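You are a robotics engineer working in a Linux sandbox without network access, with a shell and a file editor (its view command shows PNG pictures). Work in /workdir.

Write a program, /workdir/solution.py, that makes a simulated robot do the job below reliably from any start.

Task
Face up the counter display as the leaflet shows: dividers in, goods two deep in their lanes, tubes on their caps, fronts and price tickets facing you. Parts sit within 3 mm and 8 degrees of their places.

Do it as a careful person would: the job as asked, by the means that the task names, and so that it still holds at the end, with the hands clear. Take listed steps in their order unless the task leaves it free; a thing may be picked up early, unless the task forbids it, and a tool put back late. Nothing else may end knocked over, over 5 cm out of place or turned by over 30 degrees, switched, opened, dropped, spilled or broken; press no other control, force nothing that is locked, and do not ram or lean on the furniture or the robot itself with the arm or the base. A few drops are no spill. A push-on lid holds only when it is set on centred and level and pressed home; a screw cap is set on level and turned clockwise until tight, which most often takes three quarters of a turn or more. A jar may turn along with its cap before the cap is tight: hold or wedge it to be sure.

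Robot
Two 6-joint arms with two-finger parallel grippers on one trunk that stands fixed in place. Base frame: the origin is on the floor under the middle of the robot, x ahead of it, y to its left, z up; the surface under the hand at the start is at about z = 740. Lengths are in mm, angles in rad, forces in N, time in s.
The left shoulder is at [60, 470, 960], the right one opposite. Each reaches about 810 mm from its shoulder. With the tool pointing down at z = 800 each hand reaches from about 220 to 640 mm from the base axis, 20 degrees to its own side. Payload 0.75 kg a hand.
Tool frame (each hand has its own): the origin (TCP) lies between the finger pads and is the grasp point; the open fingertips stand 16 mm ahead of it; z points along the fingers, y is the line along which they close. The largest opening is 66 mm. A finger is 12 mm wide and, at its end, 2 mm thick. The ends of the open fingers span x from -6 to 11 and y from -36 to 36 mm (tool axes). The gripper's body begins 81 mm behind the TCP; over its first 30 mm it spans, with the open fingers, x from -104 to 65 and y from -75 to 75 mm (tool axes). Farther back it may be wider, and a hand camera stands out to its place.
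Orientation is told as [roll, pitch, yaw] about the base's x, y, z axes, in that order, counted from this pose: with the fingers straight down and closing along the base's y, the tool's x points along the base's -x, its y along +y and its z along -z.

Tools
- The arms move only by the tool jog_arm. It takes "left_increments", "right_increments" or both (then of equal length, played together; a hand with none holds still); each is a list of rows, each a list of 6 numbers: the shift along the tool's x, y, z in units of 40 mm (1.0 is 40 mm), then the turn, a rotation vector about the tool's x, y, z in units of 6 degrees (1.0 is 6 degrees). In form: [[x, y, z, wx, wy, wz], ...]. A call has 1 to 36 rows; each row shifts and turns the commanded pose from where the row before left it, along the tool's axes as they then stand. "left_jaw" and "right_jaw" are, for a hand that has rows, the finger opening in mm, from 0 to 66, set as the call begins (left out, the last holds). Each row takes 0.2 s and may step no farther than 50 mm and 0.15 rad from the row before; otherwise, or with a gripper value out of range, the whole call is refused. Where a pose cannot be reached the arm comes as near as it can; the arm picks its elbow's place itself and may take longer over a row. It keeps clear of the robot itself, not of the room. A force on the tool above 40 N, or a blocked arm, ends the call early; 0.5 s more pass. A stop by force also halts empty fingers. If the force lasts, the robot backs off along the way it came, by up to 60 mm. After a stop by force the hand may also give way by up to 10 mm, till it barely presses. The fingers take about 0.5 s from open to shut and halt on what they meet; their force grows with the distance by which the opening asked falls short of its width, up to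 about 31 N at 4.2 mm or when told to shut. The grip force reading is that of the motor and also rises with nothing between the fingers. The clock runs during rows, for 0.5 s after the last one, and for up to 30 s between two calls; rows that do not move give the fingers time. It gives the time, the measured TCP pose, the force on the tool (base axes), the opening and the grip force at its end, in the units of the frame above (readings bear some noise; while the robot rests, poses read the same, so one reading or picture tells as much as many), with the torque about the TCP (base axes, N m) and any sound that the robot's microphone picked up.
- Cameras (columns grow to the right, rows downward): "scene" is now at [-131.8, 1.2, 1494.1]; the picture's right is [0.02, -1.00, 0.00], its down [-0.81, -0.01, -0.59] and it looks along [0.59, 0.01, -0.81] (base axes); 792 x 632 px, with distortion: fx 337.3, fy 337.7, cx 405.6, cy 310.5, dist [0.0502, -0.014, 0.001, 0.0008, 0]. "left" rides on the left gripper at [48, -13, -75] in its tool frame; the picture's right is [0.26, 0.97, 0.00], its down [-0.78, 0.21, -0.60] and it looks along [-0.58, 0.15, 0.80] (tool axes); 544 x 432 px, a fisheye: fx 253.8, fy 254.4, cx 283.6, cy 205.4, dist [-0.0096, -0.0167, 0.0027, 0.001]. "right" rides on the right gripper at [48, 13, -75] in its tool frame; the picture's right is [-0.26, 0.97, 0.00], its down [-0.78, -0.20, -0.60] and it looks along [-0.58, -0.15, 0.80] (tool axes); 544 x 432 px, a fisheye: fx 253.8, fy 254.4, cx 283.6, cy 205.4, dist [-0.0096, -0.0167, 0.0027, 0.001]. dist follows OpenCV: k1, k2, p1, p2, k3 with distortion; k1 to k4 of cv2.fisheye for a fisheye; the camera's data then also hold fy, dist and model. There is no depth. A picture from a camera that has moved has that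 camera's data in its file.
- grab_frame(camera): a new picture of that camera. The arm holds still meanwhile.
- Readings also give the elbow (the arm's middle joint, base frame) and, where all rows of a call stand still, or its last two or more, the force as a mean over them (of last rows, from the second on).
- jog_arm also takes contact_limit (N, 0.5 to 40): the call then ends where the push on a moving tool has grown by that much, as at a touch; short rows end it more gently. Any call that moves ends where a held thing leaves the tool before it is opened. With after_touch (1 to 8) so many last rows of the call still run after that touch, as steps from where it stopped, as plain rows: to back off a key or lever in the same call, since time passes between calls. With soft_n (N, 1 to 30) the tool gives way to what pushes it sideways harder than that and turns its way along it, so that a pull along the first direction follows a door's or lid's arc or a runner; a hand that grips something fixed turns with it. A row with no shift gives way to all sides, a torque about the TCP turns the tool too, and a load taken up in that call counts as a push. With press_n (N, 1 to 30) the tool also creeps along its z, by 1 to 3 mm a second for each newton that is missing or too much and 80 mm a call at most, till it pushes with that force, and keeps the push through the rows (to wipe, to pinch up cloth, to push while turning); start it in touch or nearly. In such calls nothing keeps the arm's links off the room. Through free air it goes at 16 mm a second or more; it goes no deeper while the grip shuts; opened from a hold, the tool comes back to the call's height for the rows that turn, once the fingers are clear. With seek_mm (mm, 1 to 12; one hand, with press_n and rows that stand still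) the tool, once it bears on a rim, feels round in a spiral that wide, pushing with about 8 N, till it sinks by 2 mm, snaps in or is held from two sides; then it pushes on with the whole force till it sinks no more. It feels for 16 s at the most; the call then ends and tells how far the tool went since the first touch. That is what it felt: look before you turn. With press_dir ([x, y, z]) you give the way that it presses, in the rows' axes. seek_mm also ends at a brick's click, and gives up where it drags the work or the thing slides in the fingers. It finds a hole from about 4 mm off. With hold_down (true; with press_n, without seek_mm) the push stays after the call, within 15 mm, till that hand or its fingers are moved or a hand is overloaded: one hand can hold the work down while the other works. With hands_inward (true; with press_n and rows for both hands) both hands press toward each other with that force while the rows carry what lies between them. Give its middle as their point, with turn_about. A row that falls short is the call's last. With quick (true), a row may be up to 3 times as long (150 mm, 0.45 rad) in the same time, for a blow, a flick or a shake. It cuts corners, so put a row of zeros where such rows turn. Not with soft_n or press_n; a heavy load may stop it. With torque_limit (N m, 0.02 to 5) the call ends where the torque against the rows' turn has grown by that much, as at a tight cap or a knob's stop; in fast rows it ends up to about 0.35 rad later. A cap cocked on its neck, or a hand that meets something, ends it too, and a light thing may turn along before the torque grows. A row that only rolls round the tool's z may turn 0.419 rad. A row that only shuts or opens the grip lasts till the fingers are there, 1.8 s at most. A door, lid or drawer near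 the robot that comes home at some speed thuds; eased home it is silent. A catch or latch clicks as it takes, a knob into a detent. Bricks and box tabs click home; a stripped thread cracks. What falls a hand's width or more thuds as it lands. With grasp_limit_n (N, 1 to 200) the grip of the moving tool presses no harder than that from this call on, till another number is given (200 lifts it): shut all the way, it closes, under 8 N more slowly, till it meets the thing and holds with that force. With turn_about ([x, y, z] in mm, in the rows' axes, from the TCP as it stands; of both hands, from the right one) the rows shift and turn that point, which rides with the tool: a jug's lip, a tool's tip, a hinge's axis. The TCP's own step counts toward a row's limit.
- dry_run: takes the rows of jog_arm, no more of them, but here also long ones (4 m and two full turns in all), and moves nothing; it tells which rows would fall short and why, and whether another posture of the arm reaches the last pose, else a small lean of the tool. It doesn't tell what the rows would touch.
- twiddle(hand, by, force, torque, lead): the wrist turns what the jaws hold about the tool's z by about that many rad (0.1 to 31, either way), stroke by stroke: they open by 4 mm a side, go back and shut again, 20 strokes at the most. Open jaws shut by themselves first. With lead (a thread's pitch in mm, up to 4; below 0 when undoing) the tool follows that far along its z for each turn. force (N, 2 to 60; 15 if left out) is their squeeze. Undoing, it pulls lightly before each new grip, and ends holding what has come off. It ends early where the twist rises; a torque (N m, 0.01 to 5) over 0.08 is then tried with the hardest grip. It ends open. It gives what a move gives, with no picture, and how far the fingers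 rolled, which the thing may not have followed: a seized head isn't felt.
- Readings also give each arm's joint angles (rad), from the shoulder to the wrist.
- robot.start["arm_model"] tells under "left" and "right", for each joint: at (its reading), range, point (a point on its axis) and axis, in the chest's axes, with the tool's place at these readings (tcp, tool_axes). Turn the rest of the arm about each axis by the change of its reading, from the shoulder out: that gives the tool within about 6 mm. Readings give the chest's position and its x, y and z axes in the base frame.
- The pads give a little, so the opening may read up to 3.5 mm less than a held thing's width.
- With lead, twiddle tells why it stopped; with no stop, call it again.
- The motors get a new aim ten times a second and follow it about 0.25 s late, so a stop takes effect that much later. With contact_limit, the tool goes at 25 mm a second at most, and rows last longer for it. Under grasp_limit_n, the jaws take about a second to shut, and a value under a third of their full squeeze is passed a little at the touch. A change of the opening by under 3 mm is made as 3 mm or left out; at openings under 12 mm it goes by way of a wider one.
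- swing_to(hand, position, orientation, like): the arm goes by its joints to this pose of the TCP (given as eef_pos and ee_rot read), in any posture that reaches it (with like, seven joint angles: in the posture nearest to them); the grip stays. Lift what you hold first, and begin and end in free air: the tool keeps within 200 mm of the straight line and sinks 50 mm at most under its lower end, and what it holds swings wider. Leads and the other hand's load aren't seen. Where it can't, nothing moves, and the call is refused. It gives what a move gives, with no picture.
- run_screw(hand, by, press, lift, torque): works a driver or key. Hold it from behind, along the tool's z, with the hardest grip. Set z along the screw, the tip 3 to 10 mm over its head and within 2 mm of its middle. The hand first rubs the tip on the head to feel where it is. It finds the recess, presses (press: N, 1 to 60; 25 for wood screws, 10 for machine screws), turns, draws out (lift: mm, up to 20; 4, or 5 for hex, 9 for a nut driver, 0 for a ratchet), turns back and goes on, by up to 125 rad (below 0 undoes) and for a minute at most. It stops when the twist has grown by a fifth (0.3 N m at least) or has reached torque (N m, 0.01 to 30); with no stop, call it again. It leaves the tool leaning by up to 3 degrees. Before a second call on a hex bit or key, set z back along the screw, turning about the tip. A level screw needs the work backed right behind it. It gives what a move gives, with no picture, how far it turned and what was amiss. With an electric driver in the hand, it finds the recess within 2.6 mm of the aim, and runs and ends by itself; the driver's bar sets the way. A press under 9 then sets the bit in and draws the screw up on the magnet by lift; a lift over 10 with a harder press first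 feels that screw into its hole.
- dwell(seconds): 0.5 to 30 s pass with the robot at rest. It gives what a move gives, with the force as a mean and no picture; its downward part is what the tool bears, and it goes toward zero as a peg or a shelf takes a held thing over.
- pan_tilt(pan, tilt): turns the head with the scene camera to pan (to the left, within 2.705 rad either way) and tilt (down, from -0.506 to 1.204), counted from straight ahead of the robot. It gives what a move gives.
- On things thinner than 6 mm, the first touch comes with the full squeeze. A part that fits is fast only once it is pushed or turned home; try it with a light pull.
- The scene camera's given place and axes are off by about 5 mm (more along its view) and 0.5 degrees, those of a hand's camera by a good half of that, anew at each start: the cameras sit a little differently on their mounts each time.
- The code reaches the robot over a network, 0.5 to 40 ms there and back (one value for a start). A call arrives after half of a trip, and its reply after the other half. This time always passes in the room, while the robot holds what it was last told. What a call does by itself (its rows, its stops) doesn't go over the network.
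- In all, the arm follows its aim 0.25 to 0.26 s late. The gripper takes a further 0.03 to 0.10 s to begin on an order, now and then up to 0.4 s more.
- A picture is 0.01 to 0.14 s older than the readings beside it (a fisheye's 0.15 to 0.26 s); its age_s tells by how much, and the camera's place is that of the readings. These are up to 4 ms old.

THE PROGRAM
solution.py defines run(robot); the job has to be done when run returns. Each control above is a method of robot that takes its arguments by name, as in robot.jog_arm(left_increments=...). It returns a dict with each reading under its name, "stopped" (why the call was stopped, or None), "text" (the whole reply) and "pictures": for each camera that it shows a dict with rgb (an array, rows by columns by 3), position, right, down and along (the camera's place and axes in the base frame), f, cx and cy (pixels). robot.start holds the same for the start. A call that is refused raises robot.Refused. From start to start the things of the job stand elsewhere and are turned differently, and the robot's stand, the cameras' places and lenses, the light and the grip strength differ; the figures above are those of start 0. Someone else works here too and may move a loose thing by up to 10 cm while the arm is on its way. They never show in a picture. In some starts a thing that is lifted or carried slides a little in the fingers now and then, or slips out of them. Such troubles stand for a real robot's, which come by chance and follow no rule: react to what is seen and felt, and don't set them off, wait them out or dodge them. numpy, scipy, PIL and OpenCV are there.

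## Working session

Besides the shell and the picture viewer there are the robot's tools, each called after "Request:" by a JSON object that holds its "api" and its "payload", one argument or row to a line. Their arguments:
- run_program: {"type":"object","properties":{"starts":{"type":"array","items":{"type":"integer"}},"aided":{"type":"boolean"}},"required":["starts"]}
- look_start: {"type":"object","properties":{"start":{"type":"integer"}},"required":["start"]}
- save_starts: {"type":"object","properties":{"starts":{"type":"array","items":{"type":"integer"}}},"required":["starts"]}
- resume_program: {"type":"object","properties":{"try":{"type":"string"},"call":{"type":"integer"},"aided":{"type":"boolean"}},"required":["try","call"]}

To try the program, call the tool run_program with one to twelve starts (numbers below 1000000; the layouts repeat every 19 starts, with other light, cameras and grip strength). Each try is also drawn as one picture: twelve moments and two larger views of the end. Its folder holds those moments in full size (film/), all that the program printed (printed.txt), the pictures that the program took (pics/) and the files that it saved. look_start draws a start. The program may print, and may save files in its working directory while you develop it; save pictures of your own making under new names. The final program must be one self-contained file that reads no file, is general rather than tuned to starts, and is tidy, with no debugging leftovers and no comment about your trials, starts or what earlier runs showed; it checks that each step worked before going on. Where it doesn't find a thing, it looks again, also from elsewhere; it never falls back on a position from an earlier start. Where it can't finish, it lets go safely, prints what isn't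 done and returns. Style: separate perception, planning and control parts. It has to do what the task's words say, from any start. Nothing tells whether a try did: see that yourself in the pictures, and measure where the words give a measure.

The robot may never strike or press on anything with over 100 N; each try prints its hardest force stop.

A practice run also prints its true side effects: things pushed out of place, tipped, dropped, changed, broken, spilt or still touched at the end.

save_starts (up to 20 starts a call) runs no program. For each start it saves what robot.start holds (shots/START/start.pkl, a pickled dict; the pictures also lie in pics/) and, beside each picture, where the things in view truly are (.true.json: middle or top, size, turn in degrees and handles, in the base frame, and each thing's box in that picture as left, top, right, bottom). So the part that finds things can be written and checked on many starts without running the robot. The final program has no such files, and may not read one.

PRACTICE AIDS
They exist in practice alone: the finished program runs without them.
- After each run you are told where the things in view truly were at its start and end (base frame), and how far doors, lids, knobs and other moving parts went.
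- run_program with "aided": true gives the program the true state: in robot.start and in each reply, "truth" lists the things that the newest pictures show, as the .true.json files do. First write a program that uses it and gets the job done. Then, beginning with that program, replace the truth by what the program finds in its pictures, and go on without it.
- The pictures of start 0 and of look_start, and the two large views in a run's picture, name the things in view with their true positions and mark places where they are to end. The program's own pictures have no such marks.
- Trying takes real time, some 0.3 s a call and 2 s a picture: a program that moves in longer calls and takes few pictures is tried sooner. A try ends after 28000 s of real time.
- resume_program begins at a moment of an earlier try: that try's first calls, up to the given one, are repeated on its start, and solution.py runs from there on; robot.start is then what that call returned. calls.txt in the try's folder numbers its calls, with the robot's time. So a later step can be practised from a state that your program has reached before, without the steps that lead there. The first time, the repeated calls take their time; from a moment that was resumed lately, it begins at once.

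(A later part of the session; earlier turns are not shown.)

```bash
cd /workdir && cat src/c_watch.py src/d_belief.py src/d_finder.py
```

```text
# ======================================================================
# Perception: searching a picture by colour
# ======================================================================

SURPRISE, MOTLEY = 9.0, 3.5
YAWS = np.arange(24) * 15 * DEG


def tints(colours):
    """Brightness and a hue vector, such that shade changes mostly the first."""
    opponent = (colours @ OPPONENT.T).astype(np.float32)
    return np.concatenate([np.log(opponent[..., :1] + 30), opponent[..., 1:] / (opponent[..., :1] + 50)], -1)


def mismatch(seen, expected):
    """How unlike two tints are, in squared tolerances; a hue may be much paler or deeper than expected."""
    strength = np.hypot(expected[..., 1], expected[..., 2]) + 1e-6
    off = seen - expected
    along = (off[..., 1] * expected[..., 1] + off[..., 2] * expected[..., 2]) / strength
    across = (off[..., 1] * expected[..., 2] - off[..., 2] * expected[..., 1]) / strength
    return (off[..., 0] / 0.2) ** 2 + (along / (0.025 + 0.3 * strength)) ** 2 + (across / (0.022 + 0.08 * strength)) ** 2


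def most_surprise(shape):
    return MOTLEY if shape.motley else SURPRISE


@dataclass
class Sighting:
    """The best pose of a shape at each trial yaw, and how much of the picture each would explain."""
    poses: np.ndarray
    gains: np.ndarray
    quality: float
    share: float

    @property
    def pose(self):
        return self.poses[np.argmax(self.gains)]


class Search:
    """A picture read against the bodies that are known, to find what else it shows."""

    def __init__(self, view):
        self.view, self.layers = view, {}
        self.seen = tints(view.rgb * view.gain)
        self.grid = view.grid(2) - 0.5
        self.rays = view.rays(self.grid.reshape(-1, 2))
        self.inside = view.shows(view.grid(1), 2)
        self.depth = self.surprise = None

    def layer(self, body):
        key = body, body.pose.tobytes()
        if key not in self.layers:
            eye, rotation = self.view.pose[:3, 3], body.pose[:3, :3]
            depth, paint, normal = body.shape.cast((eye - body.pose[:3, 3]) @ rotation, self.rays @ rotation)
            hit = np.flatnonzero(np.isfinite(depth))
            self.layers[key] = hit, depth[hit], lit(paint[hit], normal[hit] @ rotation[2])
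        return self.layers[key]

    def against(self, bodies):
        """Note how far away these bodies are at each pixel, and how badly they explain its colour."""
        count = len(self.rays)
        depth, colour, most = np.full(count, 1e4), np.tile(WALL_COLOUR, (count, 1)), np.full(count, MOTLEY)
        for body in bodies:
            hit, far, paint = self.layer(body)
            nearer = far < depth[hit]
            hit = hit[nearer]
            depth[hit], colour[hit], most[hit] = far[nearer], paint[nearer], most_surprise(body.shape)

        def image(values, method):
            small = values.reshape(*self.grid.shape[:2], -1).astype(np.float32)
            return cv2.resize(small, self.inside.shape[::-1], interpolation=method)
        self.depth = image(depth, cv2.INTER_NEAREST) * self.inside
        self.surprise = np.minimum(mismatch(self.seen, tints(image(colour, cv2.INTER_LINEAR))), image(most, cv2.INTER_NEAREST))
        return self

    def lookup(self, points):
        """The pixels of points, and whether they are in plain view."""
        column, row = np.moveaxis(np.clip(np.rint(self.view.pixels(points)), 0, np.array(self.inside.shape[::-1]) - 1).astype(int), -1, 0)
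        return (row, column), self.depth[row, column] > np.linalg.norm(points - self.view.pose[:3, 3], axis=-1) - 12

    def score(self, shape, poses, count):
        """For each pose: how much better the picture is explained with the shape there, and its area in view, and in all."""
        points, normals, paint, area = shape.swatches
        points, normals = transform(poses, points[:count]), normals[:count] @ np.swapaxes(poses[..., :3, :3], -1, -2)
        weight = np.maximum(np.sum(normals * unit(self.view.pose[:3, 3] - points), -1), 0) * area / points.shape[-2]
        at, shown = self.lookup(points)
        gain = self.surprise[at] - np.minimum(mismatch(self.seen[at], tints(lit(paint[:count], normals[..., 2]))), most_surprise(shape))
        return np.sum(weight * shown * gain, -1), np.sum(weight * shown, -1), np.sum(weight, -1)

    def locate(self, shape, spots, yaws, step, rest=np.eye(4)):
        """Where a shape fits best, given spots on a grid of that step; rest is how it lies or stands on a spot."""
        turned = pose(turn_z(yaws)) @ rest
        for trials, count, keep in ((turned[::max(len(yaws) // 8, 1)], 80, 25), (turned, 200, 1)):
            gains = np.array([self.score(shape, shifted(trial, spots), count)[0] for trial in trials])
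            spots = spots[np.argsort(-gains.max(0))[:keep]] if keep > 1 else spots[gains.argmax(1)]
        poses = shifted(turned, spots)
        for size in (0.6 * step, 0.3 * step, 0.15 * step):
            poses = shifted(poses[:, None], corners((-size, 0, size), (-size, 0, size), (0,)))
            poses = poses[np.arange(len(poses)), self.score(shape, poses, 700)[0].argmax(1)]
        gains, shown, whole = self.score(shape, poses, 2500)
        best = np.argmax(gains)
        return Sighting(poses, gains, gains[best] / max(shown[best], 1), shown[best] / whole[best])


# ======================================================================
# Perception: what is where
# ======================================================================

RESTING = np.array([1, 1, 0.02, 0.0003, 0.0003, 0.015])
FREE = np.array([1, 1, 1, 0.015, 0.015, 0.015])
PINCHED = np.array([1, 0.25, 1, 0.005, 0.015, 0.005])
PICTURE_NOISE = np.array([0.12, 0.12, 0.12, 0.001, 0.001, 0.001])


def freedom(thing):
    """The ways in which a thing may have moved a little: on its foot, in a slot, or between the fingers."""
    if thing.carrier is None:
        return np.diag(FREE if thing.kind in TICKETS or thing.place and thing.place.depth else RESTING)
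    lever = np.cross(np.eye(3), thing.local[:3, 3]).T
    about_tcp = np.block([[np.eye(3), lever], [np.zeros((3, 3)), np.eye(3)]])
    return about_tcp * (FREE * [1, 0.4, 1, 1, 1, 1] if thing.kind.round else PINCHED)


class Belief:
    """A Kalman filter over all that is uncertain. Each owner keeps its own mean and is nudged from here."""

    def __init__(self):
        self.rows, self.covariance = {}, np.zeros((0, 0))

    def reset(self, owner, spread):
        if owner not in self.rows:
            self.rows[owner] = len(self.covariance) + np.arange(len(spread))
            self.covariance = np.pad(self.covariance, (0, len(spread)))
        self.loosen(owner, spread, np.zeros(len(spread)))

    def loosen(self, owner, spread, keep=None):
        """Add doubt, given as standard deviations or as a matrix whose columns are ways to move."""
        rows = self.rows[owner]
        if keep is not None:
            self.covariance[rows] *= keep[:, None]
            self.covariance[:, rows] *= keep
        modes = np.diag(spread) if spread.ndim == 1 else spread
        self.covariance[np.ix_(rows, rows)] += modes @ modes.T

    def project(self, slopes):
        """The map from the state to the owners' pose errors, and their covariance as one picture sees them."""
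        projection = np.zeros((6 * len(slopes), len(self.covariance)))
        for index, (owner, slope) in enumerate(slopes.items()):
            projection[6 * index:6 * index + 6, self.rows[owner]] = slope
        return projection, projection @ self.covariance @ projection.T + np.diag(np.tile(PICTURE_NOISE ** 2, len(slopes)))

    def absorb(self, projection, before, fit):
        gain = np.linalg.solve(before, projection @ self.covariance).T
        self.covariance -= gain @ (before - fit.covariance) @ gain.T
        self.covariance = (self.covariance + self.covariance.T) / 2
        step = gain @ fit.x
        for owner, rows in self.rows.items():
            owner.nudge(step[rows])


class HandSense:
    """Where a hand and its camera truly are: the motors' readings plus errors learned from pictures.

    The errors are the joints' zeros, their bending under load, a shift and turn of the tool, a shift and
    tilt of the shoulder, and a passing part that is forgotten as the arm moves.
    """
    DOUBT = np.r_[0.012, 0.012, 0.018, 0.04, 0.03, 0.05, 0.001, 0.005, 0.006, 0.006, [1.0] * 3, [0.004] * 3,
                  [2.5] * 3, [0.002] * 2, 0.0015, 0.0015, 0.002, 0.003, 0.003, 0.003]
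    range = 430.0

    def __init__(self, hand, belief):
        self.name, self.model, self.belief = hand, Kinematics(hand), belief
        self.errors, self.payload = np.zeros(len(self.DOUBT)), 0.0
        self.motors = self.last_seen = np.zeros(6)
        self.body = Body(hand_shape(WIDE_OPEN), pose())
        self.mount = pose()
        belief.reset(self, self.DOUBT)

    def effects(self, q):
        """How each error shows in the joint angles."""
        tool, slope, none = self.model.tool(q), self.model.jacobian(q), np.zeros((3, 3))
        tilts = np.vstack([np.cross(np.eye(3)[:2], tool[:3, 3] - self.model.shoulder).T, np.eye(3)[:, :2]])
        twists = np.c_[np.block([[tool[:3, :3], none], [none, tool[:3, :3]]]), np.eye(6)[:, :3], tilts]
        weighted = slope.T * [1, 1, 1, 4e4, 4e4, 4e4]
        return np.c_[np.eye(6), np.diag(self.model.torques(q, self.payload))[:, 1:5],
                     np.linalg.solve(weighted @ slope + 30 * np.eye(6), weighted @ twists), np.eye(6)]

    def motors_for(self, q):
        """The readings at which the arm truly has a posture."""
        return q - self.effects(q) @ self.errors

    def update(self):
        self.q = self.motors
        for _ in range(2):
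            self.q = self.motors + self.q - self.motors_for(self.q)
        self.body.local = self.model.tool(self.q)

    def nudge(self, step):
        self.errors += step
        self.update()

    def age(self):
        """Forget the passing errors as far as the arm has moved since its last picture."""
        keep = np.ones(len(self.DOUBT))
        keep[-6:] = 0.97 * np.exp(-np.linalg.norm(self.motors - self.last_seen) / 0.6)
        self.belief.loosen(self, self.DOUBT * np.sqrt(1.00002 - keep ** 2), keep)
        self.last_seen = self.motors
        self.nudge(self.errors * (keep - 1))

    def slope(self):
        return self.model.jacobian(self.q) @ self.effects(self.q)

    def find_mount(self, picture, reading):
        """Place the camera on the hand by the open fingers in its picture."""
        view, fingers = View(picture), Body(hand_shape(WIDE_OPEN), pose())
        view.gain = np.full(3, 190 / np.percentile(view.rgb, 85))
        told = inverse(reading) @ view.pose

        def place(x):
            view.pose = nudged(told, x)
        align([(view, [fingers], [fingers])], place, np.diag(np.repeat([2.0, 0.003], 3) ** 2), 0, (2, 1.5, 1, 0.5, 0.2, 0))
        self.mount = view.pose


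class HeadSense:
    """Where the scene camera truly is."""
    name, mount, range = "scene", pose(), np.inf

    def __init__(self, view, belief):
        self.body = Body(Shape([block((-1, 1), (-1, 1), (-9, -8), BLACK, False)]), view.pose)
        self.nudge = self.body.nudge
        belief.reset(self, np.repeat([5.0, 0.009], 3))

    def age(self):
        pass

    @staticmethod
    def slope():
        return np.eye(6)


class Scene:
    """The display, the things and the rest of the table as the pictures have shown them."""

    def __init__(self):
        self.belief = Belief()
        self.display = Body(DISPLAY, standing(380, 0, TABLE_Z))
        self.table = Body(TABLE, pose(), self.display)
        self.backdrop = [Body(CARTONS, pose(), self.display)]
        self.things = [Thing(kind.shape, pose(), kind=kind, missing=True) for kind in STOCK]

    def bodies(self, but=()):
        return [b for b in [self.display, self.table] + self.backdrop + [t for t in self.things if not t.missing] if b not in but]

    def where(self, place):
        return self.display.pose @ place.local

    def offset(self, thing, place):
        """How far a thing's foot is from a place, and by which angle it is turned or tilted against it."""
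        off = inverse(self.where(place)) @ thing.pose
        return np.linalg.norm(off[:3, 3]), max(abs(wrap(yaw_of(off), thing.kind.period)), tilt_of(off))

    def settle(self, body, at, spread):
        """Believe a body to be at a pose, within so many mm, whatever was believed before."""
        body.local = at
        self.belief.reset(body, spread * (freedom(body) if isinstance(body, Thing) else RESTING * [1, 1, 1, 1, 1, 0.15]))

    def take(self, thing, sense, grasp, twist):
        """Believe a thing to be in a hand: a tube tips over its foot to the fingers' middle, a flat thing lies flat on them."""
        thing.hand_over(sense.body)
        local = thing.local @ standing(0, 0, 0, twist)
        foot, pinch = local[:3, 3], transform(local, grasp.pose[:3, 3])
        shift = np.array([0, -pinch[1], 0])
        if thing.kind.round:
            thing.local = nudged(local, np.r_[TCP, np.cross(pinch - foot, shift) / np.sum((pinch - foot) ** 2)])
        else:
            thing.local = nudged(local, np.r_[shift, np.cross(local[:3, :3] @ grasp.pose[:3, 1], (0, 1, 0))], pinch)
        thing.place, thing.votes, sense.payload = None, None, thing.kind.mass
        self.belief.reset(thing, 1.5 * freedom(thing))

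    def leave(self, thing, sense, at, place):
        """Believe a thing to have left a hand and to rest at a pose."""
        thing.carrier, thing.place, sense.payload = None, place, 0.0
        self.settle(thing, at, 2)

    def fit(self, sense, view, tracked, bodies, search):
        """Align a picture with the models; the scene itself stays as it is."""
        movers = [sense.body] + tracked
        origins = [body.local for body in movers]
        projection, covariance = self.belief.project({sense: sense.slope(), **{body: np.eye(6) for body in tracked}})

        def place(x):
            for body, origin, step in zip(movers, origins, x.reshape(-1, 6)):
                body.local = nudged(origin, step)
            view.pose = sense.body.pose @ sense.mount
        fit = align([(view, tracked, bodies)], place, covariance, search, (1, 0.6, 0.3, 0.15, 0, 0) if search else (2.2, 1, 0.4, 0, 0))
        place(0 * fit.x)
        return projection, covariance, fit

    def is_lost_in_groove(self, body, view):
        """Whether a body is a divider seen edge-on so low over the deck that it cannot be told from a groove."""
        return (body.shape is DIVIDER.shape and abs(transform(inverse(body.pose), view.pose[:3, 3])[1]) < 60
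                and DISPLAY.hull.distance(transform(inverse(self.display.pose), body.pose[:3, 3])) < 30
                and body.pose[2, 3] > self.table.pose[2, 3] + 10)

    def observe(self, sense, view, others=()):
        """Learn from a picture. Gives for each body that should show clearly whether it does."""
        sense.age()
        view.pose = sense.body.pose @ sense.mount
        bodies = self.bodies() + [sense.body, *others]
        balance(view, bodies)
        near = [b for b in [self.display] + self.things
                if b in bodies and np.linalg.norm(b.centre - view.pose[:3, 3]) < sense.range + b.shape.radius]
        tracked = [b for b in near if not self.is_lost_in_groove(b, view) and len(expected_edges(view, b, bodies).points) >= 10]
        for body in tracked:
            if body is not self.display:
                self.belief.loosen(body, 0.15 * freedom(body))
        seen = {}
        while tracked:
            tries = [self.fit(sense, view, tracked, bodies, 0)]
            if overall(tries[0][2]) < 0.6:
                tries.append(self.fit(sense, view, tracked, bodies, 40))
            projection, covariance, fit = max(tries, key=lambda result: overall(result[2]))
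            seen.update({b: fit.support[b] for b in tracked if fit.count[b] >= 20})
            if min(fit.support.values()) >= 0.4:
                self.belief.absorb(projection, covariance, fit)
                break
            tracked = [b for b in tracked if fit.support[b] >= 0.4]
        view.pose = sense.body.pose @ sense.mount
        return seen


def overall(fit):
    return sum(fit.support[b] * n for b, n in fit.count.items()) / max(sum(fit.count.values()), 1)


# ======================================================================
# Perception: finding things
# ======================================================================

WELL_SEEN = 0.5
CLEAR_LEAD = 3000.0
CLOSE_RANGE = 480.0
BARE_TABLE = Body(Shape([block((200, 1000), (-1000, 1000), (700, TABLE_Z), TABLE_COLOUR)]), pose())


def spot_grid(xs, ys, step):
    return corners(np.arange(xs[0], xs[1] + 1, step), np.arange(ys[0], ys[1] + 1, step), (0,))


def trial_yaws(kind):
    return YAWS[YAWS < kind.period - 0.01]


def is_sure(thing):
    """Whether a thing has been seen from close by, and no other way round fits the pictures nearly as well."""
    if thing.missing or not thing.confirmed or thing.votes is None:
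        return thing.confirmed and not thing.missing
    yaws = trial_yaws(thing.kind)
    rivals = np.abs(wrap(yaws - yaws[np.argmax(thing.votes)], thing.kind.period)) > 0.7
    return thing.votes.max() - thing.votes[rivals].max() > CLEAR_LEAD


class Finder:
    """Finds the display and the things in pictures, and notices when a thing is no longer where it was."""

    def __init__(self, scene):
        self.scene = scene

    def find_display(self, sense, view):
        """Look for the display, and the leaflet behind it, in a picture of the whole table."""
        scene = self.scene
        balance(view, [Body(TABLE, standing(380, 0, TABLE_Z))])
        spots = spot_grid((260, 520), (-460, 460), 20) + TABLE_Z * UP
        found = Search(view).against([BARE_TABLE]).locate(DISPLAY, spots, np.linspace(-0.3, 0.3, 7), 20)
        scene.settle(scene.display, found.pose, 15)
        if found.quality < 2 or scene.observe(sense, view).get(scene.display, 0) < 0.6:
            return False
        spots = transform(scene.display.pose, spot_grid((340, 560), (-260, 260), 20))
        found = Search(view).against(scene.bodies()).locate(LEAFLET, spots, np.linspace(-0.45, 0.45, 15), 20)
        leaflet = Body(LEAFLET, found.pose)

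        def place(x):
            leaflet.local = nudged(found.pose, x)
        align([(view, [leaflet], scene.bodies() + [leaflet])], place, np.diag((12 * RESTING * [1, 1, 1, 1, 1, 0.3]) ** 2))
        leaflet.hand_over(scene.display)
        scene.backdrop.append(leaflet)
        return True

    def look(self, sense, view, others=(), thorough=False, suspects=()):
        """Learn from a picture. Loose things that fit it badly are checked on; if thorough, all that are not sure.

        The suspects may have shifted more than usual.
        """
        scene = self.scene
        seen = scene.observe(sense, view, others)
        doubtful = [thing for thing in scene.things if thing in suspects and thing in seen
                    or thing.is_loose and seen.get(thing, 1) < WELL_SEEN or thorough and not is_sure(thing)]
        if doubtful:
            search, before = Search(view), [(thing.local, thing.missing) for thing in doubtful]
            for thing in sorted(doubtful, key=lambda thing: thing.missing):
                around = scene.bodies(but=[thing]) + [sense.body, *others]
                if thing in suspects and thing in seen:
                    self.refit(view, thing, around, seen[thing])
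                elif thing.is_loose:
                    self.check(search.against(around), thing, seen.get(thing, 0))
                if thing.missing:
                    self.seek(search.against(around), thing)
            if any(thing.local is not local or thing.missing != missing for thing, (local, missing) in zip(doubtful, before)):
                seen = scene.observe(sense, view, others)
        for thing in scene.things:
            if view.fisheye and seen.get(thing, 0) >= WELL_SEEN and np.linalg.norm(thing.centre - view.pose[:3, 3]) < CLOSE_RANGE:
                thing.confirmed = True
        return seen

    def refit(self, view, thing, around, support):
        """Fit a thing anew that may have slid in the fingers or in its place; the new fit has to be clearly better."""
        origin, modes = thing.local, 5 * freedom(thing)

        def place(x):
            thing.local = nudged(origin, x)
        fits = [align([(view, [thing], around + [thing])], place, modes @ modes.T, search) for search in (0, 30)]
        best = max(fits, key=lambda fit: fit.support[thing])
        thing.local = origin
        if best.support[thing] > max(WELL_SEEN, support) + 0.12 and best.count[thing] >= 40:
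            self.scene.settle(thing, nudged(origin, best.x), 2)

    def check(self, search, thing, support):
        """Weigh which way a loose thing is turned; it counts as missing if it is nowhere near."""
        _, shown, whole = search.score(thing.shape, thing.pose, 500)
        if shown < 0.45 * whole or search.view.fisheye and np.linalg.norm(thing.centre - search.view.pose[:3, 3]) > 1.3 * CLOSE_RANGE:
            return
        span = 4 if support >= WELL_SEEN else 24
        spots = thing.pose[:3, 3] + spot_grid((-span, span), (-span, span), 8)
        yaws = trial_yaws(thing.kind)
        found = search.locate(thing.shape, spots, yaws, 8)
        if support < WELL_SEEN and found.gains.max() < 0.5 * shown:
            thing.missing = True
            return
        thing.votes = found.gains + (0 if thing.votes is None else thing.votes)
        best = found.poses[np.argmax(thing.votes)]
        if support < WELL_SEEN or abs(wrap(yaw_of(best) - yaw_of(thing.pose), thing.kind.period)) > 0.4:
            self.scene.settle(thing, best, 5)

    def seek(self, search, thing):
        """Look for a missing thing: a ticket in the rack, anything else all over the table."""
        scene, shape = self.scene, thing.shape
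        if thing.kind in TICKETS:
            poses = scene.display.pose @ standing(0, np.array(RACK_Y), RACK_Z)
            gains, shown, whole = search.score(shape, poses, 2500)
            best = np.argmax(gains)
            found = Sighting(poses, gains, gains[best] / max(shown[best], 1), shown[best] / whole[best])
        else:
            spots = spot_grid((TABLE_X[0] + 12, 420), (TABLE_Y[0] + 12, TABLE_Y[1] - 12), 10)
            spots = transform(scene.display.pose, spots[DISPLAY.hull.distance(spots + 10 * UP) > 3])
            at, shown = search.lookup(spots[:, None] + np.c_[[0.3, 1.0, 1.4, 1.7]] * shape.centre)
            spots = spots[(search.surprise[at] * shown).max(1) > 3]
            found = search.locate(shape, spots, trial_yaws(thing.kind), 10) if len(spots) else None
        if found is not None and found.quality > 1.5 and found.share > 0.35:
            thing.missing, thing.confirmed, thing.place = False, False, None
            thing.votes = None if thing.kind in TICKETS else found.gains
            scene.settle(thing, found.pose, 1.5 if thing.kind in TICKETS else 5)
```

```bash
cd /workdir && cat src/e_paths.py src/f_plans.py
```

```text
# ======================================================================
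# Planning: paths
# ======================================================================

@dataclass
class Mover:
    """An arm, its finger gap and what it holds, among obstacles."""
    arm: Kinematics
    bodies: list
    gap: float = WIDE_OPEN
    load: Cloud = None
    in_hand: np.ndarray = None

    def clearance(self, q, limit=30.0):
        """The least room that arm, hand and load have in each of a stack of postures, up to a limit."""
        elbow, wrist, tool, _ = self.arm.links(np.atleast_2d(q))
        shoulder = self.arm.shoulder
        balls = np.stack([shoulder + (elbow - shoulder) * t for t in (0.4, 0.6, 0.8, 1)]
                         + [elbow + (wrist - elbow) * t for t in (0.15, 0.3, 0.45, 0.6, 0.75, 0.88, 1)]
                         + [wrist + 40 * tool[:, :3, 2]], 1)
        least = np.full(len(tool), float(limit))
        for body in self.bodies:
            hull = body.shape.hull
            local = transform(inverse(body.pose), balls)
            at, ball = np.nonzero(np.linalg.norm(local - hull.centre, axis=-1) < hull.radius + ARM_RADII + limit)
            if len(at):
                np.minimum.at(least, at, hull.distance(local[at, ball]) - ARM_RADII[ball])
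        parts = [(hand_cloud(self.arm.hand, round(self.gap)), tool)]
        if self.load is not None:
            parts.append((self.load, tool @ self.in_hand))
        for cloud, poses in parts:
            least = np.minimum(least, cloud.clearance(poses, self.bodies + [ROBOT_BASE], limit))
            apart = np.linalg.norm(transform(poses, cloud.centres)[:, :, None] - balls[:, None, :6], axis=-1)
            least = np.minimum(least, (apart - cloud.radii[:, None] - ARM_RADII[:6]).min((1, 2)) + 15)
        return least

    def tilt(self, q):
        return tilt_of(self.arm.tool(q) @ self.in_hand) if self.load is not None else np.zeros(len(q))

    def passable(self, a, b, room, tilt):
        """Whether the straight way between two postures keeps so much room; less will do near its ends."""
        count = 3 + int(np.abs(b - a) @ [35, 35, 25, 12, 18, 9])
        part = np.linspace(0, 1, count)
        way = a + part[:, None] * (b - a)
        if self.tilt(way).max() > tilt:
            return False
        ends = self.clearance(way[[0, -1]], room) - 2
        needed = np.minimum(room - 2, np.minimum(ends[0] + 40 * part, ends[1] + 40 * (1 - part)))
        return all(np.all(self.clearance(way[k::4], room) >= needed[k::4]) for k in (2, 0, 1, 3) if k < count)

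    def waypoints(self, a, b, count, rng):
        """Random postures above the table with the tool turned much as at either end."""
        ends = self.arm.tool(np.array([a, b]))
        mix = rng.random((count, 1))
        places = ends[0, :3, 3] * mix + ends[1, :3, 3] * (1 - mix) + rng.normal(0, 1, (count, 3)) * [90, 90, 0]
        places[:, 2] = rng.uniform(ends[:, 2, 3].min(), 1220, count)
        scale = rng.choice([0.2, 0.8, 2.0], count)
        turns = turn_z(rng.normal(0, scale)) @ turn_y(rng.normal(0, 0.15, count)) @ turn_x(rng.normal(0, 0.15, count))
        q = self.arm.solve(pose(turns @ ends[rng.integers(2, size=count), :3, :3], places)).reshape(-1, 6)
        raised = np.array([a, b])[rng.integers(2, size=count // 5)]
        raised[:, 1:3] += rng.normal((-0.3, 0.1), 0.2, (len(raised), 2))
        q = np.vstack([q, raised])
        return q[self.arm.slack(q) > 0.03]

    def route(self, a, b, rng):
        """Postures to pass on the way from a to b, ending with b; None if none is found."""
        level = self.tilt(np.array([a, b])).max()
        for count, room, tilt in ((0, 28, 0.4), (100, 28, 0.4), (250, 22, 0.7), (400, 14, 1.2)):
            nodes = np.array([a, b])
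            if count:
                more = self.waypoints(a, b, count, rng)
                nodes = np.vstack([nodes, more[(self.clearance(more, room) >= room) & (self.tilt(more) < level + tilt)]])
            cost = np.linalg.norm((nodes[:, None] - nodes) * JOINT_WEIGHT, axis=-1)
            cost, passed = cost + 0.15 * cost ** 2 + 0.3, set()
            for _ in range(1 + count // 2):
                total, before = dijkstra(cost, indices=0, return_predecessors=True)
                if np.isinf(total[1]):
                    break
                chain = [1]
                while chain[0]:
                    chain.insert(0, before[chain[0]])
                for i, j in zip(chain, chain[1:]):
                    if (i, j) not in passed and not self.passable(nodes[i], nodes[j], room, level + tilt):
                        cost[i, j] = cost[j, i] = np.inf
                        break
                    passed.add((i, j))
                else:
                    return nodes[chain[1:]]
        return None


# ======================================================================
# Planning: which hand takes what, how, and by way of which spots
# ======================================================================

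MODELS = tuple(Kinematics(hand) for hand in SIDES)
MARGIN = np.array([0.1, 0.05, 0.17, 0.1, 0.1, 0.1])
STANDOFF, HOP_COST, ORDER_WEIGHT = 90.0, 5.0, 2.5
LIFTS = (30.0, 56.0, 112.0)
TWISTS = np.array([-50, -35, -18, 18, 35, 50]) * DEG
TICKET_LEANS = np.array([12, 15, 18, 21, 24]) * DEG
TICKET_BITE = 3.5
GRIP, OUTSIDE, ABOVE, GATE = 0, 4, 6, 8
ANY_THING = Shape([block(TABLE_X, TABLE_Y, (0, 205))])


def stations(tools, lift):
    """Tool poses on the empty hand's way from a grasp (up to OUTSIDE) and on the loaded hand's (up to GATE)."""
    back = np.array([0, 12, 28, 55, STANDOFF, 0, 0, 25, 50])[:, None]
    up = np.array([0, 0, 0, 0, 0, 0.5, 1, 1, 1])[:, None] * lift
    return shifted(tools[..., None, :, :], up * UP - back * tools[..., None, :3, 2])


def reach(tools, caution=1.0):
    """Postures for rows of tool poses, by arm and wrist bend, and the strain of each row."""
    q = np.swapaxes(np.stack([model.solve(tools) for model in MODELS]), -2, -3)
    room = np.minimum(q - JOINT_LOW, JOINT_HIGH - q).min(-2) / MARGIN
    room[..., 4] = np.minimum(room[..., 4], np.abs(q[..., 4]).min(-1) / 0.25)
    easy = (room.min(-1) > caution) & (np.ptp(q, axis=-2).max(-1) < 1.5 - 0.3 * caution)
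    return q, np.where(easy, np.sum(np.maximum(room, 1) ** -2.0, -1), np.inf)


@dataclass
class Visit:
    """A hand's visit to a pose of a thing: the postures at its stations, and how the thing is lifted and twisted."""
    arm: Kinematics
    pose: np.ndarray
    lift: float
    twist: float
    postures: np.ndarray


class Access:
    """The cheapest known visits to take or leave a thing somewhere, by arm, grasp and wrist bend.

    Visits that are much like a shunned one cost more.
    """

    def __init__(self, kind, shunned=()):
        self.kind, self.shunned = kind, shunned
        self.costs = np.full((2, len(kind.grasps), 2), np.inf)
        self.visits = np.empty(self.costs.shape, object)

    @property
    def least(self):
        return self.costs.min()

    @property
    def best(self):
        return self.visits.flat[np.argmin(self.costs)]

    def add(self, at, lift, bodies, twist=0.0, extra=0.0, caution=1.0):
        """Try all grasps on the thing at a pose, and keep the visits that are cheaper than those known."""
        kind, at_turned = self.kind, at @ standing(0, 0, 0, twist)
        if kind.cloud.clearance(at[None], [body for body in bodies if isinstance(body, Thing)], 5)[0] < -6:
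            return self
        tried = np.flatnonzero([grasp.steers or not twist for grasp in kind.grasps])
        q, costs = reach(stations(at_turned @ kind.tools[tried], lift), caution)
        costs += extra + np.array([kind.grasps[i].cost / 2 for i in tried])[:, None]
        for visit in self.shunned:
            arm = MODELS.index(visit.arm)
            apart = np.linalg.norm((q[arm, :, :, GRIP] - visit.postures[GRIP]) * JOINT_WEIGHT, axis=-1)
            costs[arm] += 4 * np.exp(-np.nan_to_num(apart / 0.25) ** 2)
        gaps = np.array([WIDE_OPEN if twist else kind.grasps[i].gap for i in tried])
        loose = [b for b in bodies if isinstance(b, Thing) and b.is_loose]
        fixed = [b for b in bodies if b not in loose]
        needed = min(1.5, kind.cloud.clearance(shifted(at, 3 * UP)[None], bodies, 5)[0] - 0.7) - 2 * (1 - caution)
        for arm, gap in itertools.product(range(2), set(gaps)):
            row, bend = np.nonzero((costs[arm] < self.costs[arm, tried]) & (gaps == gap)[:, None])
            if not len(row):
                continue
            ways, grasp = q[arm, row, bend], tried[row]
            room = np.minimum(*[Mover(MODELS[arm], group, gap).clearance(ways.reshape(-1, 6), 25 + more) - more
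                                for group, more in ((fixed, 0), (loose, 4 * caution))]).reshape(len(ways), -1).min(1)
            carried = MODELS[arm].tool(ways[:, OUTSIDE + 1:]) @ inverse(kind.tools[grasp, None])
            free = kind.cloud.clearance(carried.reshape(-1, 4, 4), bodies, 5).reshape(len(ways), -1).min(1) > needed
            total = costs[arm, row, bend] + np.where(free & (room > 3.5 * caution), (9.5 / np.maximum(room, 1)) ** 3, np.inf)
            for k in np.flatnonzero(total < self.costs[arm, grasp, bend]):
                index = arm, grasp[k], bend[k]
                self.costs[index], self.visits[index] = total[k], Visit(MODELS[arm], at, lift, twist, ways[k])
        return self


@dataclass
class Hop:
    """One carry of a thing: into its place, or else to a spot on the table, with a visit to the place ahead."""
    thing: Thing
    place: Place
    grasp: Grasp
    source: Visit
    target: Visit
    cost: float
    ahead: Visit = None


class Planner:
    def __init__(self, scene, rng):
        self.scene, self.rng = scene, rng
        self.spot_tables, self.entry_costs, self.shunned = {}, {}, []

    def exit(self, thing, bodies):
        """The ways to take a thing from where it is."""
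        access, local = Access(thing.kind, self.shunned), transform(inverse(self.scene.display.pose), thing.pose[:3, 3])
        steers = any(grasp.steers for grasp in thing.kind.grasps) and tilt_of(thing.pose) < 0.1
        for lift in LIFTS if DISPLAY.hull.distance(local) < 110 else LIFTS[:1]:
            access.add(thing.pose, lift, bodies, extra=(lift - LIFTS[0]) / 200)
            for twist in TWISTS if steers and access.least > 0.9 else ():
                access.add(thing.pose, lift, bodies, twist, 1 + (twist / 0.6) ** 2 + (lift - LIFTS[0]) / 200)
        return access

    def entry(self, place, bodies, kind=None, caution=1.0):
        """The ways to put a thing into its place. A ticket has to go in leaning, for the goods stand close behind."""
        access, at = Access(kind or place.kind, self.shunned), self.scene.where(place)
        if place.kind in TICKETS:
            for lean in TICKET_LEANS:
                leaning = at @ pose(turn_y(-lean), (place.depth - TICKET_BITE) * UP)
                access.add(leaning, place.lift, bodies, extra=(lean / 0.2) ** 2, caution=caution)
        else:
            for yaw in np.arange(0, 2 * np.pi - 0.1, place.kind.period):
                access.add(at @ standing(0, 0, 0, yaw), place.lift, bodies, caution=caution)
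        return access

    def spots(self, kind):
        """Upright poses all over the table, and the strain of each by arm and grasp."""
        if kind not in self.spot_tables:
            x, y, yaw = self.rng.uniform((TABLE_X[0] + 25, -560, -np.pi), (300, 560, np.pi), (5000, 3)).T
            x[::3] = self.rng.uniform(TABLE_X[0] + 25, -30, len(x[::3]))
            poses = self.scene.table.pose @ standing(x, y, 0, yaw)
            poses = poses[(np.abs(poses[:, 1, 3]) < 480) & (self.room_at(kind, poses, [self.scene.display]) > 12)][:1800]
            tools = [stations(part[:, None] @ kind.tools, LIFTS[0])[:, :, [GRIP, OUTSIDE]] for part in np.array_split(poses, 20)]
            strain = np.concatenate([reach(part)[1].min(-1) for part in tools], 1)
            self.spot_tables[kind] = poses, np.moveaxis(strain, 0, 1) + [grasp.cost / 2 for grasp in kind.grasps]
        return self.spot_tables[kind]

    def room_at(self, kind, poses, bodies):
        """How far a thing standing at each pose would be from other bodies and from the table's edge."""
        inside = transform(inverse(self.scene.table.pose) @ poses, kind.shape.hull.points)
        edge = np.minimum(inside[..., 0] - TABLE_X[0], TABLE_Y[1] - np.abs(inside[..., 1])).min(1)
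        return np.minimum(edge, kind.cloud.clearance(poses, [b for b in bodies if b is not self.scene.table], 70))

    def hop(self, thing, place, source, target, onward=0.0):
        """The best single carry between two accesses that does not tip the thing far on its way."""
        costs, hops = source.costs[..., None] + target.costs[:, :, None], []
        for arm, index, first, second in np.argwhere(np.isfinite(costs) & (costs < costs.min() + 6)):
            grasp, visits = source.kind.grasps[index], (source.visits[arm, index, first], target.visits[arm, index, second])
            way = np.linspace(*(visit.postures[GATE] for visit in visits), 9)
            tilts = tilt_of(MODELS[arm].tool(way) @ inverse(grasp.pose))
            swing = (tilts.max() - tilts[[0, -1]].max()) / (0.3 if grasp.steers else 0.55)
            cost = costs[arm, index, first, second] + 0.25 * np.linalg.norm((way[-1] - way[0]) * JOINT_WEIGHT) + swing ** 2
            if swing < 2:
                hops.append(Hop(thing, place, grasp, *visits, cost + onward))
        return min(hops, key=lambda hop: hop.cost, default=None)

    def relay(self, thing, source, finish, bodies, allowed=None):
        """The first hop of the cheapest chain of spots. finish: the last hop's cost by arm and grasp.

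        With allowed, a test of spots, the thing is only to be set aside on one that passes it.
        """
        poses, strain = self.spots(source.kind)
        room = self.room_at(thing.kind, poses, bodies)
        crowding = np.where((room > 14) & (allowed is None or allowed(poses)), (25 / np.maximum(room, 1)) ** 2, np.inf)
        poses, strain, crowding = (values[np.isfinite(crowding)] for values in (poses, strain, crowding))
        walk = np.linalg.norm(poses[:, :3, 3] - thing.pose[:3, 3], axis=1) / 400
        start, checked = source.costs.min(-1), {}
        for _ in range(80 if len(poses) else 0):
            last = (strain + finish).min((1, 2)) + crowding
            middle = strain + last[:, None, None] + HOP_COST
            before = (strain + middle.min(0)).min((1, 2)) + crowding
            onward = np.minimum(last, before)
            if allowed is not None:
                onward = crowding + 0.5 * np.minimum(onward, 20)
            total = (strain + start).min((1, 2)) + onward + walk
            chain = [np.argmin(total)]
            if np.isinf(total[chain[0]]):
                return None
            if allowed is None and before[chain[0]] < last[chain[0]]:
                chain.append(np.argmin((middle + strain[chain[0]]).min((1, 2))))
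            unchecked = [spot for spot in chain if spot not in checked]
            if unchecked:
                checked[unchecked[0]] = Access(source.kind, self.shunned).add(poses[unchecked[0]], LIFTS[0], bodies)
                strain[unchecked[0]] = np.maximum(checked[unchecked[0]].costs.min(-1) - 0.3, 0)
                continue
            hop = self.hop(thing, None, source, checked[chain[0]], onward[chain[0]] + HOP_COST)
            if hop is not None:
                return hop
            crowding[chain[0]] = np.inf
        return None

    def outlook(self, filled, waiting):
        """The least cost of entering all waiting places, in the best order, once others are filled."""
        costs = []
        for place in waiting:
            beside = frozenset(p for p in filled if np.linalg.norm(p.local[:2, 3] - place.local[:2, 3]) < 125)
            if (place, beside) not in self.entry_costs:
                bodies = [self.scene.display, *self.scene.backdrop] + [Body(p.kind.shape, self.scene.where(p)) for p in beside]
                self.entry_costs[place, beside] = self.entry(place, bodies).costs.min(initial=40)
            costs.append(self.entry_costs[place, beside] + self.outlook(filled | {place}, waiting - {place}))
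        return min(costs, default=0.0)

    def first_hops(self, jobs, ignored=()):
        """For pairs of a thing and a place, the first hop of a way that brings it there; cheapest first."""
        filled, waiting = {thing.place for thing in self.scene.things} - {None}, {place for _, place in jobs}
        hops, others = [], []
        for thing, place in jobs:
            bodies = self.scene.bodies(but=(thing, *ignored))
            source, target = self.exit(thing, bodies), self.entry(place, bodies)
            if np.isinf(source.least + target.least):
                continue
            later = ORDER_WEIGHT * self.outlook(filled | {place}, waiting - {place}) + (ORDER_WEIGHT - 1) * target.least
            hops += filter(None, [self.hop(thing, place, source, target, later)])
            if thing.kind not in TICKETS:
                others.append((source.least + target.least + later, thing, source, target, later, bodies))
        for least, thing, source, target, later, bodies in sorted(others, key=lambda job: job[0]):
            if least + HOP_COST + 2 < min((hop.cost for hop in hops), default=np.inf):
                hop = self.relay(thing, source, target.costs.min(-1) + later, bodies)
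                hops += [replace(hop, ahead=target.best)] if hop else []
        return sorted(hops, key=lambda hop: hop.cost)

    def aside(self, thing, keep_off):
        """A hop that sets a thing down in the open, well away from some points."""
        bodies = self.scene.bodies(but=[thing])
        place = next(p for p in PLACES[::-1] if p.kind is thing.kind)

        def allowed(poses):
            x, y, _ = transform(inverse(self.scene.display.pose), poses[:, :3, 3]).T
            apart = np.linalg.norm(poses[:, None, :2, 3] - keep_off[:, :2], axis=-1).min(1)
            return (apart > 150) & ((x < 0) | (np.abs(y) > 300))
        return self.relay(thing, self.exit(thing, bodies), self.entry(place, [self.scene.display]).costs.min(-1), bodies, allowed)

    def clearing_hop(self, wanted):
        """A hop that sets aside a loose thing which is in the way of a wanted hop, or of the one after it."""
        visits = [visit for visit in (wanted.source, wanted.target, wanted.ahead) if visit]
        room = {thing: min(Mover(visit.arm, [thing]).clearance(visit.postures).min() for visit in visits)
                for thing in self.scene.things if thing.is_loose and thing is not wanted.thing}
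        blockers = sorted((thing for thing in room if room[thing] < 13), key=room.get)
        links = [visit.arm.links(visit.postures) for visit in visits]
        swept = np.vstack([np.linspace(wrists, tools[:, :3, 3], 5).reshape(-1, 3) for _, wrists, tools, _ in links])
        hop = next(filter(None, (self.aside(thing, swept) for thing in blockers)), None)
        return hop and replace(hop, cost=wanted.cost + len(blockers) * (HOP_COST + 1))

    def shut_in(self):
        """The loose goods that would be hard to take once the rows are filled."""
        scene = self.scene
        bare = [scene.display, scene.table, *scene.backdrop]
        rows = [Body(place.kind.shape, scene.where(place)) for place in PLACES if place.kind in GOODS]
        near = [thing for thing in scene.things if thing.is_loose and thing.kind in GOODS
                and np.linalg.norm(transform(inverse(scene.display.pose), thing.pose[:3, 3]) - (200, 0, 0)) < 290]
        return [thing for thing in near if self.exit(thing, bare + rows).least > self.exit(thing, bare).least + 4]

    def next_hop(self, jobs):
        """The best next move toward the jobs; None if nothing can be done."""
        hops = self.first_hops(jobs)
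        best = hops[0].cost if hops else np.inf
        if jobs[0][1].step == 2:
            for thing in self.shut_in():
                own = [hop for hop in hops if hop.thing is thing]
                hop = own[0] if own and own[0].cost < best + HOP_COST else self.aside(thing, thing.pose[None, :3, 3])
                if hop is not None:
                    return hop
        filled = {thing.place for thing in self.scene.things} - {None}
        if best > ORDER_WEIGHT * self.outlook(filled, {place for _, place in jobs}) + HOP_COST + 3:
            for wanted in self.first_hops(jobs, [thing for thing in self.scene.things if thing.is_loose])[:3]:
                if wanted.cost + HOP_COST + 1 < min((hop.cost for hop in hops), default=np.inf):
                    hops += filter(None, [self.clearing_hop(wanted)])
        return min(hops, key=lambda hop: hop.cost, default=None)

    def onward(self, hop, q):
        """How a hop goes on from a posture, with the thing as it really sits in the fingers: as planned, or else to any spot."""
        thing, bodies = hop.thing, self.scene.bodies(but=[hop.thing])
        kind = replace(thing.kind, grasps=[replace(hop.grasp, pose=inverse(thing.local))])
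        source, here = Access(kind), (MODELS.index(hop.source.arm), 0, int(q[4] < 0))
        source.costs[here], source.visits[here] = 0, replace(hop.source, postures=np.tile(q, (GATE + 1, 1)))
        target = self.entry(hop.place, bodies, kind, 0.6) if hop.place else Access(kind).add(hop.target.pose, LIFTS[0], bodies, caution=0.6)
        return self.hop(thing, hop.place, source, target) or self.relay(
            thing, source, np.zeros((2, 1)), bodies, lambda poses: np.ones(len(poses), bool))

    def roomiest(self, model, q, tools, gap, thing):
        """Of some tool poses near a thing, the one that is near at hand and leaves good room."""
        mover, options = Mover(model, self.scene.bodies(but=[thing]), gap), []
        for tool in tools:
            line = model.line(q, tool)
            if line is not None:
                options.append((mover.clearance(line, 9).min() - 3 * np.abs(line[-1] - q).max(), tool))
        return max(options, key=lambda option: option[0], default=(0, None))[1]

    def vantage(self, sense, point, near, distance=280.0, azimuth=None):
        """A posture close to another from which the hand's camera sees a point, above all things."""
        count = 3000
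        around = self.rng.uniform(-np.pi, np.pi, count) if azimuth is None else self.rng.normal(azimuth, 0.25, count)
        tilt, far = self.rng.uniform(0 if azimuth is None else 0.55, 0.95, count), self.rng.uniform(0.75, 1.7, count) * distance
        sight = turn_z(around) @ turn_y(np.pi - tilt) @ turn_z(self.rng.uniform(-np.pi, np.pi, count))
        cameras = pose(sight @ turn_x(self.rng.uniform(-0.35, 0.05, count)), point - far[:, None] * sight[..., 2])
        q = sense.model.solve(cameras @ inverse(sense.mount))
        cost = np.linalg.norm((q - near) * JOINT_WEIGHT, axis=-1) + 2 * np.abs(far / distance - 1)[:, None]
        usable = (sense.model.slack(q) > 0.12) & (np.abs(q[..., 4]) > 0.3)
        q = q[usable][np.argsort(cost[usable])]
        mover = Mover(sense.model, self.scene.backdrop + [Body(ANY_THING, self.scene.table.pose)])
        for part in np.array_split(q, 1 + len(q) // 100):
            free = part[mover.clearance(part, 25) >= 25] if len(part) else part
            if len(free):
                return free[0]
        return None
```

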